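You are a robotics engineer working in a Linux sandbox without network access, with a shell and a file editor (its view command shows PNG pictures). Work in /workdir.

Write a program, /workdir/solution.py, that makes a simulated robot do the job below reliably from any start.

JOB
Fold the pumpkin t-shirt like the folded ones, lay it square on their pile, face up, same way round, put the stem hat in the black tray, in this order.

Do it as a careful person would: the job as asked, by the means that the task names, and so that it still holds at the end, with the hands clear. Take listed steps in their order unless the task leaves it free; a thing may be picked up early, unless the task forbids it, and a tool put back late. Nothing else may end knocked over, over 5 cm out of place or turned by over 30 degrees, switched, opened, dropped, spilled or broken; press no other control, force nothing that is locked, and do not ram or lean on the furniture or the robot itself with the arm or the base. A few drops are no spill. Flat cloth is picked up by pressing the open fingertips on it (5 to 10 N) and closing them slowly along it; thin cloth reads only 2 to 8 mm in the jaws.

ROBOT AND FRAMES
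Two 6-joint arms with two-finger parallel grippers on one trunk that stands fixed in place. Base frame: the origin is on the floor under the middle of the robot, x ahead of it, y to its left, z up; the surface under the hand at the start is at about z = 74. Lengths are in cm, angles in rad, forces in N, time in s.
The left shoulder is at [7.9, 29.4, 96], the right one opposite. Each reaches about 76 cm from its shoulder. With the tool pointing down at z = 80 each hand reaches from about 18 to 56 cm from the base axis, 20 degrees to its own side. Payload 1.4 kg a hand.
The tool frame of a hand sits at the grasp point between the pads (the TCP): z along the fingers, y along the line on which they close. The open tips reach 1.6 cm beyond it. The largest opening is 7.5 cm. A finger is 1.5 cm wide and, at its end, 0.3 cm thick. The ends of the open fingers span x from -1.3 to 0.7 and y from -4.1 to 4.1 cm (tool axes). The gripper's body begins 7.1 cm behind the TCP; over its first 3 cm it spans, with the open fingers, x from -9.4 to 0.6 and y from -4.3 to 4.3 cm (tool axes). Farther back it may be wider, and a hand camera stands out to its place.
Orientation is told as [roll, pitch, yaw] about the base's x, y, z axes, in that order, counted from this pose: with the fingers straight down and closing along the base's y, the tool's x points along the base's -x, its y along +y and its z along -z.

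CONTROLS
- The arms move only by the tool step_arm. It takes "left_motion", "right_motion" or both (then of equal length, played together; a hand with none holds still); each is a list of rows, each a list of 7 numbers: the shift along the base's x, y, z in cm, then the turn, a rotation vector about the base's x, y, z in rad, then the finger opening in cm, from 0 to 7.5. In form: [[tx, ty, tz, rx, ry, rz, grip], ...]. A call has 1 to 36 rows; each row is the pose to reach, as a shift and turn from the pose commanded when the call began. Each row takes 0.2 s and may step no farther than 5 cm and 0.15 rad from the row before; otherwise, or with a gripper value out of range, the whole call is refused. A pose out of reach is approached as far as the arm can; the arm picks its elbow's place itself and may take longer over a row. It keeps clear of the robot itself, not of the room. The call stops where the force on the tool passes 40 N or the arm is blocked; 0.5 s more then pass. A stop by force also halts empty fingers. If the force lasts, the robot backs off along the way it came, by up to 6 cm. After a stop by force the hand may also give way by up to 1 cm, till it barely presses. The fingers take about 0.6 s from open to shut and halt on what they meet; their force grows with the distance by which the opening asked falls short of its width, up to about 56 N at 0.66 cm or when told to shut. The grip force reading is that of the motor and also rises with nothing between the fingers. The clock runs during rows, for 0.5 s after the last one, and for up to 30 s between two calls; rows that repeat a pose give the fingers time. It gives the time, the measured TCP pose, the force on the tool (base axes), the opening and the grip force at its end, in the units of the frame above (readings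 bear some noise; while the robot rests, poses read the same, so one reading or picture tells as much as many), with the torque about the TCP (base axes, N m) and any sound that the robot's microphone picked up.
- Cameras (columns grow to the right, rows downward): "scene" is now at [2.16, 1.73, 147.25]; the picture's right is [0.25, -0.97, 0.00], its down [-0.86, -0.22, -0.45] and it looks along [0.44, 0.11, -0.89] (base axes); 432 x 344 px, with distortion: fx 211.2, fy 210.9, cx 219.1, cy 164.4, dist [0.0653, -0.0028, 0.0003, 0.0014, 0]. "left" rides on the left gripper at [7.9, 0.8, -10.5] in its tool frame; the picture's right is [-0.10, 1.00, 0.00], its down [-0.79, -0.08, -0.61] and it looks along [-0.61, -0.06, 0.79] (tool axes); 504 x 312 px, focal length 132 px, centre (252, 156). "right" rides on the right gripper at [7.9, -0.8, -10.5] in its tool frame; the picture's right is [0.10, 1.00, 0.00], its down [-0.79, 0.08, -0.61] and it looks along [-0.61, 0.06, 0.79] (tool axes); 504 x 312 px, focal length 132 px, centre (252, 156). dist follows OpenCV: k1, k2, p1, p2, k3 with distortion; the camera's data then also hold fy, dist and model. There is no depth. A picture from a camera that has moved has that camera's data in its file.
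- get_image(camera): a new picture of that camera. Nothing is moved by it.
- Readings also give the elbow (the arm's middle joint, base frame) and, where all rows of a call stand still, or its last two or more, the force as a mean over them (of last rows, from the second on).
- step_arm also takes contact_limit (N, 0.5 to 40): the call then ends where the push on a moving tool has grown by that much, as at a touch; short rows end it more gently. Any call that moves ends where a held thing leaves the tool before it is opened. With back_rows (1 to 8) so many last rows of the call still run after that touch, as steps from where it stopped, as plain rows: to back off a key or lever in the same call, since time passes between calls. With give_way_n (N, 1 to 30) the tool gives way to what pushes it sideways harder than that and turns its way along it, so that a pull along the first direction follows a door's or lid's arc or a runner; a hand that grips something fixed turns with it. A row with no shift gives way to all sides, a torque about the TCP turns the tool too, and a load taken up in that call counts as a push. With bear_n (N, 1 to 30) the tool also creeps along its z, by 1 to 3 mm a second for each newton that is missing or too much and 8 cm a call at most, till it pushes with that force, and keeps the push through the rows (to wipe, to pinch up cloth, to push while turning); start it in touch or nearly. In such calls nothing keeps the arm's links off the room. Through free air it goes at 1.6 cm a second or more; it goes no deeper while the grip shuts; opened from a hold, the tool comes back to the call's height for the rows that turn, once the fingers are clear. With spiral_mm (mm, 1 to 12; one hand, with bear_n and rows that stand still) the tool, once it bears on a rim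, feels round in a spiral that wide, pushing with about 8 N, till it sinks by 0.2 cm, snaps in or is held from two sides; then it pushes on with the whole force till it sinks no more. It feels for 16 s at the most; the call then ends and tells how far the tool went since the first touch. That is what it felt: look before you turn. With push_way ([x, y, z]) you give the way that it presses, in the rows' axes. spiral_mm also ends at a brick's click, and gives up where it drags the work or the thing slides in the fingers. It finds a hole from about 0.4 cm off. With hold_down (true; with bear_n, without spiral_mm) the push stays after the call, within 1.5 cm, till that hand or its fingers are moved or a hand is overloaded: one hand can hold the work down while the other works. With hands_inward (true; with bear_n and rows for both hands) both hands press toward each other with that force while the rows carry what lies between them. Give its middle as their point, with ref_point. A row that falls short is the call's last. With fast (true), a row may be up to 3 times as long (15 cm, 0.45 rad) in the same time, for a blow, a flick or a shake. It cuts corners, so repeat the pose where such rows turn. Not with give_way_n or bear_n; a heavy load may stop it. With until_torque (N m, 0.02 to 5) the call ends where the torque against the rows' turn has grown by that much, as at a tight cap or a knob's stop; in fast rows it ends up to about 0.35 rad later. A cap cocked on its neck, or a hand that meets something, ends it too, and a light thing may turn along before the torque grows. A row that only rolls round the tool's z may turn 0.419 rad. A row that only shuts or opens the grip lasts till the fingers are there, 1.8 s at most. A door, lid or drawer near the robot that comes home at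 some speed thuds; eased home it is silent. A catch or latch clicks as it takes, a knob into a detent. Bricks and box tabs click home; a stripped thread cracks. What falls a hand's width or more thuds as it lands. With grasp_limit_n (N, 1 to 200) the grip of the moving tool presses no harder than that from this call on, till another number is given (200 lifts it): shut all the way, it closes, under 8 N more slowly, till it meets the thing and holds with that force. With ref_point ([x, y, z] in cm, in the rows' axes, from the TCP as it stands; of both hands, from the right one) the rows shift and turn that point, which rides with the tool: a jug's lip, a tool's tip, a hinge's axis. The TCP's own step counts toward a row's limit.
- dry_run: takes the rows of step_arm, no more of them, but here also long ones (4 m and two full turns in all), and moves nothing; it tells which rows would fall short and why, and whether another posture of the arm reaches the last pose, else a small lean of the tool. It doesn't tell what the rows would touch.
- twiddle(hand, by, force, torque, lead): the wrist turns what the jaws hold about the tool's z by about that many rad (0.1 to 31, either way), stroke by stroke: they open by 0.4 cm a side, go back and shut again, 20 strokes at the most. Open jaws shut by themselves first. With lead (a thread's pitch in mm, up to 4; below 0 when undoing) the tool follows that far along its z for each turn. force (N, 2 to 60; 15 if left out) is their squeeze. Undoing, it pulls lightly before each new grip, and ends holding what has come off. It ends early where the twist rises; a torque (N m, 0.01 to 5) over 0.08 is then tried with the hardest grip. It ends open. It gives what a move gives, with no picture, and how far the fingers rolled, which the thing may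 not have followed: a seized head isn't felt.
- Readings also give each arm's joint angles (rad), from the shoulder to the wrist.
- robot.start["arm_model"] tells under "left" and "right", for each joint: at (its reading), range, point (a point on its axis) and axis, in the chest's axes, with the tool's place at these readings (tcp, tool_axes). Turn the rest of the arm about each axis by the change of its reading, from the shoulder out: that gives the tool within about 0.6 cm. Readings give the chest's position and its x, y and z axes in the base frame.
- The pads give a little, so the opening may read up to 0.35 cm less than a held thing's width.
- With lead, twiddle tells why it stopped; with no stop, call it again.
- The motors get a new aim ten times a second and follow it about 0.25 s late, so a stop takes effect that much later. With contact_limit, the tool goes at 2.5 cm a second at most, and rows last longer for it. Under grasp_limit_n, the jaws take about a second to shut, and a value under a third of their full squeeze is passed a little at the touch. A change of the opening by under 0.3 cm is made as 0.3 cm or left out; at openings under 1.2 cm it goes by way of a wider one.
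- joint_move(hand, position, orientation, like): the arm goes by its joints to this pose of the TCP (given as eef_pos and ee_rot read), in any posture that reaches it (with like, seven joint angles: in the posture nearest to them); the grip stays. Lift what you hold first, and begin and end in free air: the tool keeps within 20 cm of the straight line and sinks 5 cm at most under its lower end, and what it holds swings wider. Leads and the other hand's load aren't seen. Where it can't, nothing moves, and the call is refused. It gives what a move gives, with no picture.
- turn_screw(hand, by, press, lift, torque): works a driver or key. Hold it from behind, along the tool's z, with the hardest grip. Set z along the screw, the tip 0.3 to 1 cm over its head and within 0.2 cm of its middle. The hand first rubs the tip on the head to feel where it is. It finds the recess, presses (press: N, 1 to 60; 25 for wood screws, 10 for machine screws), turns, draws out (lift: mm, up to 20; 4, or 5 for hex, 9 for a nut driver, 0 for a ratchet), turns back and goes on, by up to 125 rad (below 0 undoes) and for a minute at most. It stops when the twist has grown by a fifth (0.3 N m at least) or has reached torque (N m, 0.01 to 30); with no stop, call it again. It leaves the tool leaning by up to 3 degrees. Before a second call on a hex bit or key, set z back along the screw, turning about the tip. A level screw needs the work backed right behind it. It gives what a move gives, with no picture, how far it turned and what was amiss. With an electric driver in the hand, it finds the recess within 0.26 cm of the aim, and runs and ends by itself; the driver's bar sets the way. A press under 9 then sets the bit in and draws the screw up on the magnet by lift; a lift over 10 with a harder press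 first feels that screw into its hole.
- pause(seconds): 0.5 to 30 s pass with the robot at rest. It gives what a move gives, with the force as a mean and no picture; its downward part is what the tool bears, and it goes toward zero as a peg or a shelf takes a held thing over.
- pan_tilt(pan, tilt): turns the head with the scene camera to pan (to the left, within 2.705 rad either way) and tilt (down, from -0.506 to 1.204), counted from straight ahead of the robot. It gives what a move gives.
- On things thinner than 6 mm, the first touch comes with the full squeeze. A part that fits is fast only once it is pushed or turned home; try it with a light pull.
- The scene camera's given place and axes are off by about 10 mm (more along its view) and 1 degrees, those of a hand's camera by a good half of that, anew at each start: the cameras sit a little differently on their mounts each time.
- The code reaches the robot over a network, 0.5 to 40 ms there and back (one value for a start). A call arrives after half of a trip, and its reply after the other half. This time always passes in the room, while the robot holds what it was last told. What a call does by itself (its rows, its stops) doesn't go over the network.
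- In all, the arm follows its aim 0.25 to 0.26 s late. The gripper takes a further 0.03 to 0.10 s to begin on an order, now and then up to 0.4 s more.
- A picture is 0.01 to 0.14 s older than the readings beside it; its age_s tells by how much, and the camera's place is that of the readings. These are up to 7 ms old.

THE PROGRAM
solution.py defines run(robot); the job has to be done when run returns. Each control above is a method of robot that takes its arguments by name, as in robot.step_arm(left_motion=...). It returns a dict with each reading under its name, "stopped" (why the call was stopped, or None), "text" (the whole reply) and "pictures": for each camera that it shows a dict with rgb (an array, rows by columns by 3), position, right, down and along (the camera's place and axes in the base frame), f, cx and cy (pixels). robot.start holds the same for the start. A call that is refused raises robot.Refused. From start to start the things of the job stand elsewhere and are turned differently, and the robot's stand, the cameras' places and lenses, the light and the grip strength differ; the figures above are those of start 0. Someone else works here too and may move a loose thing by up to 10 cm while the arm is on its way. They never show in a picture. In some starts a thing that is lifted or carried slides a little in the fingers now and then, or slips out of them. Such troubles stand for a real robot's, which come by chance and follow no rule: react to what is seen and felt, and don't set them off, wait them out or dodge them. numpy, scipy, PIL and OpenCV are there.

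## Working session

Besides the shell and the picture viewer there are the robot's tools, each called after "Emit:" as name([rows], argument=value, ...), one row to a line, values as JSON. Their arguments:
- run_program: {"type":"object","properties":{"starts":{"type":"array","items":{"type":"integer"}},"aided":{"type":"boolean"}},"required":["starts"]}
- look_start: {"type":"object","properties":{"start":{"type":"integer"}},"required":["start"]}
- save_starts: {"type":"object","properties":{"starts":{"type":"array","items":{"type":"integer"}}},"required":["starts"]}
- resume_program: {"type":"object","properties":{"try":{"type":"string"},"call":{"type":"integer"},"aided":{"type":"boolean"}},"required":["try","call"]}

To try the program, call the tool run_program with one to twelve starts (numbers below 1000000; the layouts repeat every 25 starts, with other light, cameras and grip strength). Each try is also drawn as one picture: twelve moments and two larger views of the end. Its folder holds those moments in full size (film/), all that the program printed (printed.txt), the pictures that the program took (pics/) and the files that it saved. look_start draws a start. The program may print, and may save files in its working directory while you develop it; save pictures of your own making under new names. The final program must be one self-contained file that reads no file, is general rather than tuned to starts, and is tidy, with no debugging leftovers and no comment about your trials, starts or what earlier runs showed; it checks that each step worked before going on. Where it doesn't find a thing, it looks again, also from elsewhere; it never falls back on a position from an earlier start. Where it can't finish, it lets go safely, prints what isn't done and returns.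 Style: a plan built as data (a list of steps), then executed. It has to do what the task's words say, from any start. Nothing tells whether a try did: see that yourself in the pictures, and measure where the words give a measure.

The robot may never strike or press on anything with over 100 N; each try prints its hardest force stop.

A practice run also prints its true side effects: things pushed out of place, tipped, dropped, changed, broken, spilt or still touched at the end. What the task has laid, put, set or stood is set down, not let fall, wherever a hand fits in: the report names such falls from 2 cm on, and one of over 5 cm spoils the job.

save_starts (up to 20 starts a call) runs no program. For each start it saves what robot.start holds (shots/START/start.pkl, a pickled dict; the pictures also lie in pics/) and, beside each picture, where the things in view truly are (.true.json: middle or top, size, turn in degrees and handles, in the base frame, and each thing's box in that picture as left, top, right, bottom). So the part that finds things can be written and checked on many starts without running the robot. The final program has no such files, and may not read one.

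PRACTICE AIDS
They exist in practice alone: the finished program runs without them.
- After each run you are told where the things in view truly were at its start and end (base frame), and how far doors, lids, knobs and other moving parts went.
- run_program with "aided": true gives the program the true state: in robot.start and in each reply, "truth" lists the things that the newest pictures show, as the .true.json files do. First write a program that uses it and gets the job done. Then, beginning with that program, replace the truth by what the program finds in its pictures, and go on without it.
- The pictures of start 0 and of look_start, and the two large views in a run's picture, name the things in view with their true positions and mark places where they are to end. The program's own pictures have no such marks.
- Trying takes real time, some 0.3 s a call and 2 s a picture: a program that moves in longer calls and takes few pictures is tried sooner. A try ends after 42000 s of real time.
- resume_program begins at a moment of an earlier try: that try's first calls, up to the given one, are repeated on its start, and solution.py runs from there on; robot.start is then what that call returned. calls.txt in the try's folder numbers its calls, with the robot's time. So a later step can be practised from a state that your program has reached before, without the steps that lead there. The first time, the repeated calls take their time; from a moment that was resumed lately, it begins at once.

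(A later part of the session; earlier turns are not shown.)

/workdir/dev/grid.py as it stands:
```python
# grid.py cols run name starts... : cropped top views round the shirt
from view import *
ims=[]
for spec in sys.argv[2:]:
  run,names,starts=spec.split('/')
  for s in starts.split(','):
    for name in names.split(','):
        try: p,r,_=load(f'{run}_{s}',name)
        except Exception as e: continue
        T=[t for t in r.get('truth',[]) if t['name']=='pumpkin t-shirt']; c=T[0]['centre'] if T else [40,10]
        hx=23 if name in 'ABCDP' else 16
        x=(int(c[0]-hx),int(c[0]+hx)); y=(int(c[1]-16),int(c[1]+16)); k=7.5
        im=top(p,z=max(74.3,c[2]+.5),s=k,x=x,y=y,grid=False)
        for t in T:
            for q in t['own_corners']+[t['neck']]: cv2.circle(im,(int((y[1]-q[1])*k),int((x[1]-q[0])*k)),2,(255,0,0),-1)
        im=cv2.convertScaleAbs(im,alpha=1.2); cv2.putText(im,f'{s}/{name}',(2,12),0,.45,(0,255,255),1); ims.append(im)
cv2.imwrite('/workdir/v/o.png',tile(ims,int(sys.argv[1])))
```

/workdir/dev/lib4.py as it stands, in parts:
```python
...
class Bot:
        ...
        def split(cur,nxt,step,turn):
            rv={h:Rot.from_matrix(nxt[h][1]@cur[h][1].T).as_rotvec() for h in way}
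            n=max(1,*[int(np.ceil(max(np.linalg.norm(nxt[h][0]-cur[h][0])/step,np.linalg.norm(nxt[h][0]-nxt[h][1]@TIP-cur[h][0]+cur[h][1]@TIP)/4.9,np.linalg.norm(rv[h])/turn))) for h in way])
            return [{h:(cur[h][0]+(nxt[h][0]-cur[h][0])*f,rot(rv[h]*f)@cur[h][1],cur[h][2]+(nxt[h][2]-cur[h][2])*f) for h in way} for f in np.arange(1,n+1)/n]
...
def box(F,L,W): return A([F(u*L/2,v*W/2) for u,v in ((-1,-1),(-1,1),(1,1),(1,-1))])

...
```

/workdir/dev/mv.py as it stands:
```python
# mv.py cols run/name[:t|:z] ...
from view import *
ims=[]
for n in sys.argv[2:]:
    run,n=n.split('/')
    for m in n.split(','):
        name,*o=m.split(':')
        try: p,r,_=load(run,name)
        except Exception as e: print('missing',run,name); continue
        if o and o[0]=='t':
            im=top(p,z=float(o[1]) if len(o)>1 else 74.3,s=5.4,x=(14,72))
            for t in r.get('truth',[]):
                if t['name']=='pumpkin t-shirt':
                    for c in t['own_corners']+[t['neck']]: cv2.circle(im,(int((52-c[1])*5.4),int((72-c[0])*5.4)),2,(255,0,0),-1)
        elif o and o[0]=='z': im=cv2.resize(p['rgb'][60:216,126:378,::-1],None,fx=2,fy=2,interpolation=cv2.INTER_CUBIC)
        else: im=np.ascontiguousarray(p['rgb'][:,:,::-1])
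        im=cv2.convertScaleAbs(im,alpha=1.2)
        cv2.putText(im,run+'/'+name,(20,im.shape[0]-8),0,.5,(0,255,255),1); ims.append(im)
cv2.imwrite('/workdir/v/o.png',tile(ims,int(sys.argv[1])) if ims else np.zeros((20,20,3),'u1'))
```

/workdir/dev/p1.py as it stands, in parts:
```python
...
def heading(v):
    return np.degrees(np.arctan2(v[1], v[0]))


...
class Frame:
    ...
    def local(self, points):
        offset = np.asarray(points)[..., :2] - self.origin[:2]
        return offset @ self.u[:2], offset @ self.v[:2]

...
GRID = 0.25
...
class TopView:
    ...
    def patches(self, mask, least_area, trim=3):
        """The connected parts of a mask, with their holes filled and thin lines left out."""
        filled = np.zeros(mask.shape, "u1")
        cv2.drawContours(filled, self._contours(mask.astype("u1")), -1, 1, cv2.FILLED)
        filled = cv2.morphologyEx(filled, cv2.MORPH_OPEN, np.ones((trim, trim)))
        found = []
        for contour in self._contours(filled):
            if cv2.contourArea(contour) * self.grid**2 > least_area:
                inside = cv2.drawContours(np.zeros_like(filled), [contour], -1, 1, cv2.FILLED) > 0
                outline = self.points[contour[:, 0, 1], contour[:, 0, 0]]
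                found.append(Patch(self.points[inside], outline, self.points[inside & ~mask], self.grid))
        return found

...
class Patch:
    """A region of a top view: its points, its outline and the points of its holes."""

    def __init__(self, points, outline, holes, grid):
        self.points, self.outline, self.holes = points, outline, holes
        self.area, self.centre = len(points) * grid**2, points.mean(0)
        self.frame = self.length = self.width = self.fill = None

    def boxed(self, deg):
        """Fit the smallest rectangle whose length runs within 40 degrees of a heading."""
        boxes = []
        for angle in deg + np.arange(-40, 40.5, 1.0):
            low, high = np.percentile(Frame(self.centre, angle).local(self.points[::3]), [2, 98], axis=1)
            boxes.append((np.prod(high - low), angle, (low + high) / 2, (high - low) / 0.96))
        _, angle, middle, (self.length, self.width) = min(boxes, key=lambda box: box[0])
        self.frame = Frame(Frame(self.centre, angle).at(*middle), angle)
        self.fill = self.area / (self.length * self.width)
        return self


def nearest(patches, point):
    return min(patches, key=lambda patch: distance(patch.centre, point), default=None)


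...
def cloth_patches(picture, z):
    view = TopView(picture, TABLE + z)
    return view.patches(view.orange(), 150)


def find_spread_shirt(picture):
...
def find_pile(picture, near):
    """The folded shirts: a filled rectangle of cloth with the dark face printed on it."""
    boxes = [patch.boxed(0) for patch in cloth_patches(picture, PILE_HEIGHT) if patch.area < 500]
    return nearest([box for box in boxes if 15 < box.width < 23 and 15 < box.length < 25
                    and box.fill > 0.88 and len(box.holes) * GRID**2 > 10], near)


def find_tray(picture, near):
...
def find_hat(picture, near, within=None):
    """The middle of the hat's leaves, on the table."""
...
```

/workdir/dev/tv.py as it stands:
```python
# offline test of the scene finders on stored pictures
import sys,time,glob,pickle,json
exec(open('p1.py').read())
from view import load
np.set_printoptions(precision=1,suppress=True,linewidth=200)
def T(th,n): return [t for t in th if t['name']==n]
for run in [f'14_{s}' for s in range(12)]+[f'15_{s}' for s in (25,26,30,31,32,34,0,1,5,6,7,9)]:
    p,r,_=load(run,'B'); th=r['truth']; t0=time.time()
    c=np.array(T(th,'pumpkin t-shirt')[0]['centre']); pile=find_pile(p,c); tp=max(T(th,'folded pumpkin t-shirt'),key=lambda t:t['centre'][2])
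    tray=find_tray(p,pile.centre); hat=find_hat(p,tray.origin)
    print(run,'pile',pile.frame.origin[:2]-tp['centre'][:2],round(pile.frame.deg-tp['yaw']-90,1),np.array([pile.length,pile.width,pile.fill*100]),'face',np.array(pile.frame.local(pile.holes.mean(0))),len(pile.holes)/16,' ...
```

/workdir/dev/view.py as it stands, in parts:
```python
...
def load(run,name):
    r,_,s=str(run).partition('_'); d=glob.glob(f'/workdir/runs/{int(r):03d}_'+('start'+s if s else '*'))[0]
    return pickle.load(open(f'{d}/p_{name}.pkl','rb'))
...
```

View /workdir/v/o.png

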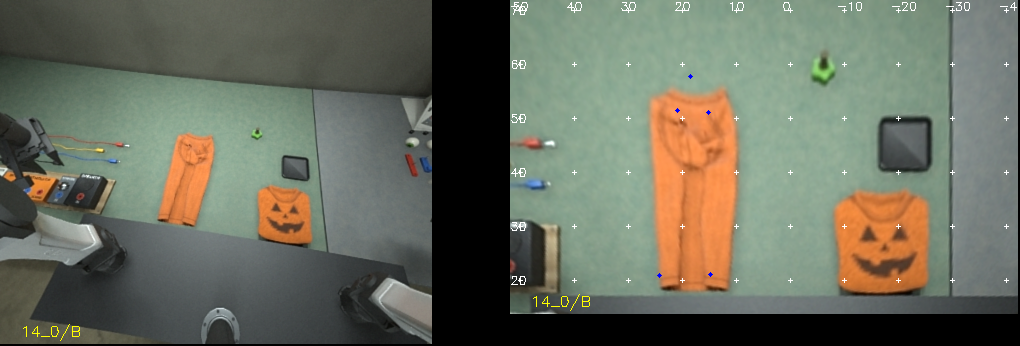

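```bash
cd /workdir/dev; python3 - <<'EOF'
s=open('p1.py').read()
s=s.replace("""                found.append(Patch(self.points[inside], outline, self.points[inside & ~mask], self.grid))
""","""                core = cv2.erode(inside.astype("u1"), np.ones((7, 7))) > 0
                dark = self.rgb[..., 0] < 0.62 * np.median(self.rgb[inside][:, 0])
                found.append(Patch(self.points[inside], outline, self.points[core & dark], self.grid))
""")
s=s.replace('''its points, its outline and the points of its holes."""

    def __init__(self, points, outline, holes, grid):
        self.points, self.outline, self.holes = points, outline, holes
        self.area, self.centre = len(points) * grid**2, points.mean(0)
''','''its points, its outline and the points of the dark print on it."""

    def __init__(self, points, outline, printed, grid):
        self.points, self.outline, self.printed = points, outline, printed
        self.area, self.centre = len(points) * grid**2, points.mean(0)
        self.shows_face = len(printed) * grid**2 > 15
''')
s=s.replace("and box.fill > 0.88 and len(box.holes) * GRID**2 > 10], near)","and box.fill > 0.88 and box.shows_face], near)")
open('p1.py','w').write(s)
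t=open('tv.py').read().replace('.holes','.printed'); open('tv.py','w').write(t)
EOF
python3 tv.py
```

```text
14_0 pile [-1.6 -0.3] 1.0 [18.3 16.5 99. ] face [-3.  -0.5] 24.625 | tray [-0.5 -0.6] 0.0 hat [-1.2 -0.4] 0.3Traceback (most recent call last):
  File "/workdir/dev/tv.py", line 11, in <module>
    print(run,'pile',pile.frame.origin[:2]-tp['centre'][:2],round(pile.frame.deg-tp['yaw']-90,1),np.array([pile.length,pile.width,pile.fill*100]),'face',np.array(pile.frame.local(pile.printed.mean(0))),len(pile.printed)/16,'| tray',tray.origin[:2]-T(th,'black tray')[0]['centre'][:2],tray.deg,'hat',hat[:2]-T(th,'stem hat')[0]['centre'][:2],round(time.time()-t0,1))
                                                                                                                                                                                                                                                        ~~~~~~~~~~~~~~~~~~^^^
IndexError: list index out of range
```

```bash
cd /workdir/dev; cat > tv.py <<'EOF'
# offline test of the scene finders on stored pictures
import sys,time,glob,pickle,json
exec(open('p1.py').read())
from view import load
np.set_printoptions(precision=1,suppress=True,linewidth=200)
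def T(th,n): return [t for t in th if t['name']==n]
for run in [f'14_{s}' for s in range(12)]+[f'15_{s}' for s in (25,26,30,31,32,34,0,1,5,6,7,9)]:
    p,r,_=load(run,'B'); th=r['truth']; t0=time.time()
    th=json.load(open(glob.glob(f"/workdir/shots/{int(run.split('_')[1])%25}/pics/*scene.true.json")[0]))['things']+th
    c=np.array(T(th,'pumpkin t-shirt')[0]['centre']); pile=find_pile(p,c); tp=max(T(th,'folded pumpkin t-shirt'),key=lambda t:t['centre'][2])
    if pile is None: print(run,'no pile',[(b.area,b.boxed(0).length,b.width,b.fill,len(b.printed)/16) for b in cloth_patches(p,4.1)]); continue
    tray=find_tray(p,pile.centre); hat=find_hat(p,pile.centre)
    th=th[::-1]
    print(run,'pile',pile.frame.origin[:2]-tp['centre'][:2],round(pile.frame.deg-tp['yaw']-90,1),np.array([pile.length,pile.width,pile.fill*100]),'face',np.array(pile.frame.local(pile.printed.mean(0))),len(pile.printed)//16,'| tray',tray and (tray.origin[:2]-T(th,'black tray')[0]['centre'][:2],tray.deg),'hat',None if hat is None else hat[:2]-T(th,'stem hat')[0]['centre'][:2],round(time.time()-t0,1))
EOF
python3 tv.py
```

```text
14_0 pile [-1.6 -0.3] 1.0 [18.3 16.5 99. ] face [-3.  -0.5] 24 | tray (array([-0.5, -0.6]), np.float64(0.0)) hat [-1.2 -0.4] 0.1
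14_1 pile [-1.5  1.2] 1.0 [18.5 16.8 98.7] face [-3.2 -0.4] 25 | tray (array([-0.4,  1.2]), np.float64(0.0)) hat [-0.8  1.6] 0.2
14_2 pile [-2.7 -0.6] 2.0 [18.1 16.5 98.9] face [-3.1 -0.4] 23 | tray (array([-2.3, -1.3]), np.float64(-2.0)) hat [-2.7 -1.6] 0.2
14_3 pile [-1.2  1.7] 0.0 [18.5 16.9 98.9] face [-2.9 -0.9] 25 | tray (array([0.2, 1.6]), np.float64(0.0)) hat [-0.5  2. ] 0.2
14_4 pile [ 0.1 -0.8] -1.0 [18.3 17.  99.7] face [-3.  -0.9] 26 | tray (array([ 1.7, -0.9]), np.float64(0.0)) hat [ 0.7 -0.2] 0.1
14_5 pile [-2.5 -1.1] -1.0 [ 18.   16.7 100.4] face [-3.1 -0.5] 25 | tray (array([-1.6, -1.2]), np.float64(0.0)) hat [-2.4 -0.9] 0.2
14_6 pile [-2.1  1.6] -1.0 [18.3 16.6 98.7] face [-2.9 -0.5] 22 | tray (array([-1.3,  1.5]), np.float64(0.0)) hat [-2.4  1.5] 0.1
14_7 pile [-1.6  0.1] -3.0 [18.5 16.8 99. ] face [-3.  -0.6] 24 | tray (array([-0.6, -0.5]), np.float64(0.0)) hat [-0.8 -0.3] 0.2
14_8 pile [-0.3 -1.3] 0.0 [19.1 17.5 99.1] face [-3.1 -0.6] 25 | tray (array([ 2.3, -1.9]), np.float64(0.0)) hat [ 1.5 -1. ] 0.2
14_9 pile [0.4 1.7] 1.0 [18.3 16.5 99.5] face [-3.2 -0.2] 23 | tray (array([1.8, 1.6]), np.float64(2.0)) hat [1.5 2.1] 0.2
14_10 pile [-3.3  1.9] -1.0 [ 18.   16.4 101. ] face [-2.8 -0.5] 25 | tray (array([-2.8,  1.8]), np.float64(0.0)) hat [-3.1  1.8] 0.2
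14_11 pile [-0.3  0.6] -2.0 [18.4 16.8 99. ] face [-2.9 -0.7] 23 | tray (array([0.9, 0.1]), np.float64(0.0)) hat [0.2 0.2] 0.2
15_25 pile [-1.6  1.6] -1.0 [ 18.   16.1 100.3] face [-3.  -0.5] 23 | tray (array([-1.4,  1.3]), np.float64(-2.0)) hat [-2.1  0.9] 0.1
15_26 pile [ 1.3 -3. ] -3.0 [18.6 16.9 98.3] face [-3.2 -0.5] 26 | tray (array([ 2.4, -3.9]), np.float64(0.0)) hat [ 1.9 -3.6] 0.1
15_30 pile [-1.9 -1.2] 2.0 [18.4 17.1 99.3] face [-3.1 -0.3] 26 | tray (array([-0.7, -1.6]), np.float64(0.0)) hat [-1.6 -1.2] 0.1
15_31 pile [0.6 0.4] -1.0 [18.7 16.8 98.9] face [-2.9 -0.6] 26 | tray (array([2.2, 0.1]), np.float64(0.0)) hat [1.3 0.5] 0.1
15_32 pile [-0.9  1.6] -1.0 [18.6 16.8 99.4] face [-3.1 -0.5] 23 | tray (array([0.5, 1.6]), np.float64(0.0)) hat [0.1 1.9] 0.1
15_34 pile [ 0.4 -0.5] -3.0 [18.  16.3 98.7] face [-3.1 -0.4] 22 | tray (array([ 1.1, -0.4]), np.float64(-2.0)) hat [ 0.1 -0.7] 0.2
15_0 pile [-1.8 -0.3] -1.0 [ 18.2  16.4 100.3] face [-2.8 -0.6] 24 | tray (array([-0.5, -0.6]), np.float64(0.0)) hat [-1.2 -0.3] 0.1
15_1 pile [-1.6  1.2] -3.0 [18.4 16.8 99.3] face [-3.1 -0.6] 24 | tray (array([-0.3,  1.2]), np.float64(0.0)) hat [-0.8  1.6] 0.1
15_5 pile [-2.5 -1.1] -1.0 [ 18.   16.7 100.3] face [-3.1 -0.5] 25 | tray (array([-1.8, -1.1]), np.float64(0.0)) hat [-2.4 -0.9] 0.2
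15_6 pile [-2.2  1.6] -1.0 [18.3 16.5 99.1] face [-2.9 -0.5] 23 | tray (array([-1.1,  1.5]), np.float64(0.0)) hat [-2.3  1.5] 0.2
15_7 pile [-1.6  0.1] -3.0 [18.5 16.7 99.2] face [-2.9 -0.6] 24 | tray (array([-0.5, -0.5]), np.float64(0.0)) hat [-0.9 -0.3] 0.2
15_9 pile [0.5 1.7] 1.0 [18.6 16.6 98.2] face [-3.3 -0.2] 23 | tray (array([1.8, 1.6]), np.float64(2.0)) hat [1.6 2. ] 0.1
```

```bash
cd /workdir/dev; python3 mv.py 3 16_0/x2s,x3,x4 19_0/y4,y5,ys
```

```text
(no output)
```

View /workdir/v/o.png

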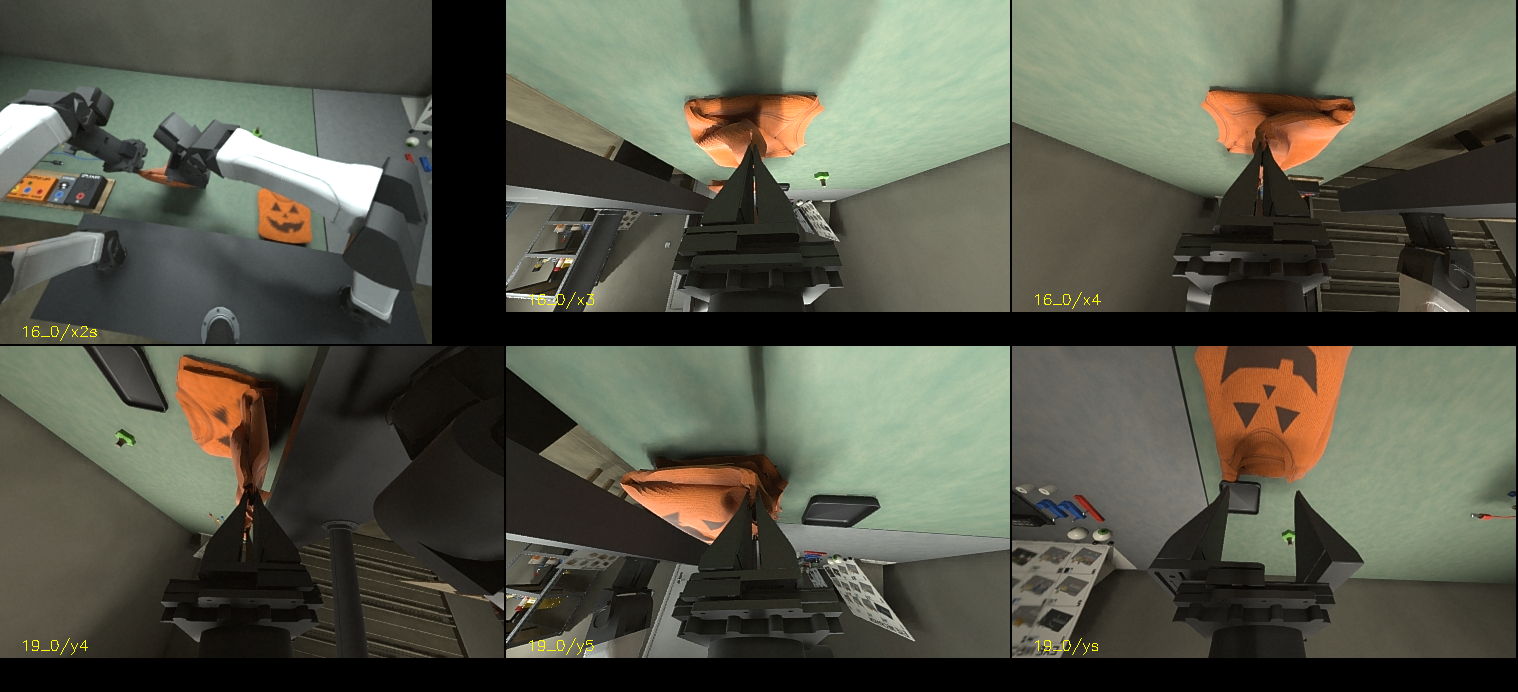

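```bash
cd /workdir/dev; python3 grid.py 8 15/X,T/0,1,30,5,6,7,9,25; cat > t.py <<'EOF'
exec(open('p1.py').read())
from view import load
import pickle,glob,json
np.set_printoptions(precision=1,suppress=True,linewidth=200)
for n in range(12):
    st=pickle.load(open(f'/workdir/shots/{n}/start.pkl','rb')); th=json.load(open(glob.glob(f'/workdir/shots/{n}/pics/*scene.true.json')[0]))['things']
    t=[x for x in th if x['name']=='pumpkin t-shirt'][0]; f=find_spread_shirt(st['pictures']['scene'])
    hem=np.mean(t['own_corners'][:2],0); print(n,f and (f[0].origin[:2]-hem[:2],round(f[0].deg-heading(np.array(t['neck'])-hem),1),f[1].area),end=' | ')
print()
for s in (0,1,30,5,6,7,9,25):
  for name in 'XT':
    try: p,r,_=load(f'15_{s}',name)
    except: continue
    t=[x for x in r['truth'] if x['name']=='pumpkin t-shirt'][0]
    b=nearest(cloth_patches(p,1.3),t['centre']).boxed(0)
    print(s,name,round(b.frame.deg),np.array([b.length,b.width,b.fill*100]),len(b.printed)//16,np.array(b.frame.local(b.printed.mean(0))) if len(b.printed) else None,'neck',round(heading(np.array(t['neck'])-t['centre'])))
EOF
python3 t.py
```

```text
0 (array([-1.3, -0.6]), np.float64(0.1), 1215.375) | 1 None | 2 None | 3 None | 4 None | 5 None | 6 None | 7 (array([-0.3, -0.1]), np.float64(-1.3), 1267.5) | 8 None | 9 (array([0.8, 2.5]), np.float64(-0.4), 1252.25) | 10 None | 11 None | 
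0 X -2 [18.1 16.6 98. ] 0 None neck -1
0 T 0 [18.5 16.9 99.4] 0 [-4.4  1.1] neck -179
1 X -2 [ 18.8  17.4 100.3] 0 None neck -3
1 T -14 [ 19.2  17.2 100.7] 1 [-8.4 -6. ] neck 164
30 X -3 [ 19.2  18.  100. ] 0 [-8.4 -6.8] neck 4
30 T 5 [ 19.9  17.7 100.1] 0 [-9.7  4.9] neck -165
5 X 6 [18.1 16.2 98.7] 0 None neck 10
5 T -6 [18.4 16.3 99.8] 1 [-8.2  4.6] neck -178
6 X 2 [17.9 18.  99.5] 0 None neck 13
6 T 5 [18.8 18.7 99.5] 1 [-8.1 -6. ] neck -162
7 X 4 [18.7 16.7 98.2] 0 [8.8 2.3] neck 5
7 T 5 [19.1 16.8 99.4] 0 [-8.4 -2.7] neck -172
9 X 7 [18.5 16.4 99.6] 0 None neck 9
9 T 24 [ 19.1  16.5 100.4] 0 [-8.7  5.3] neck -150
25 X 1 [17.9 16.9 97.1] 0 None neck 4
25 T -11 [18.2 17.1 97.5] 1 [-8.3 -4.8] neck 173
```

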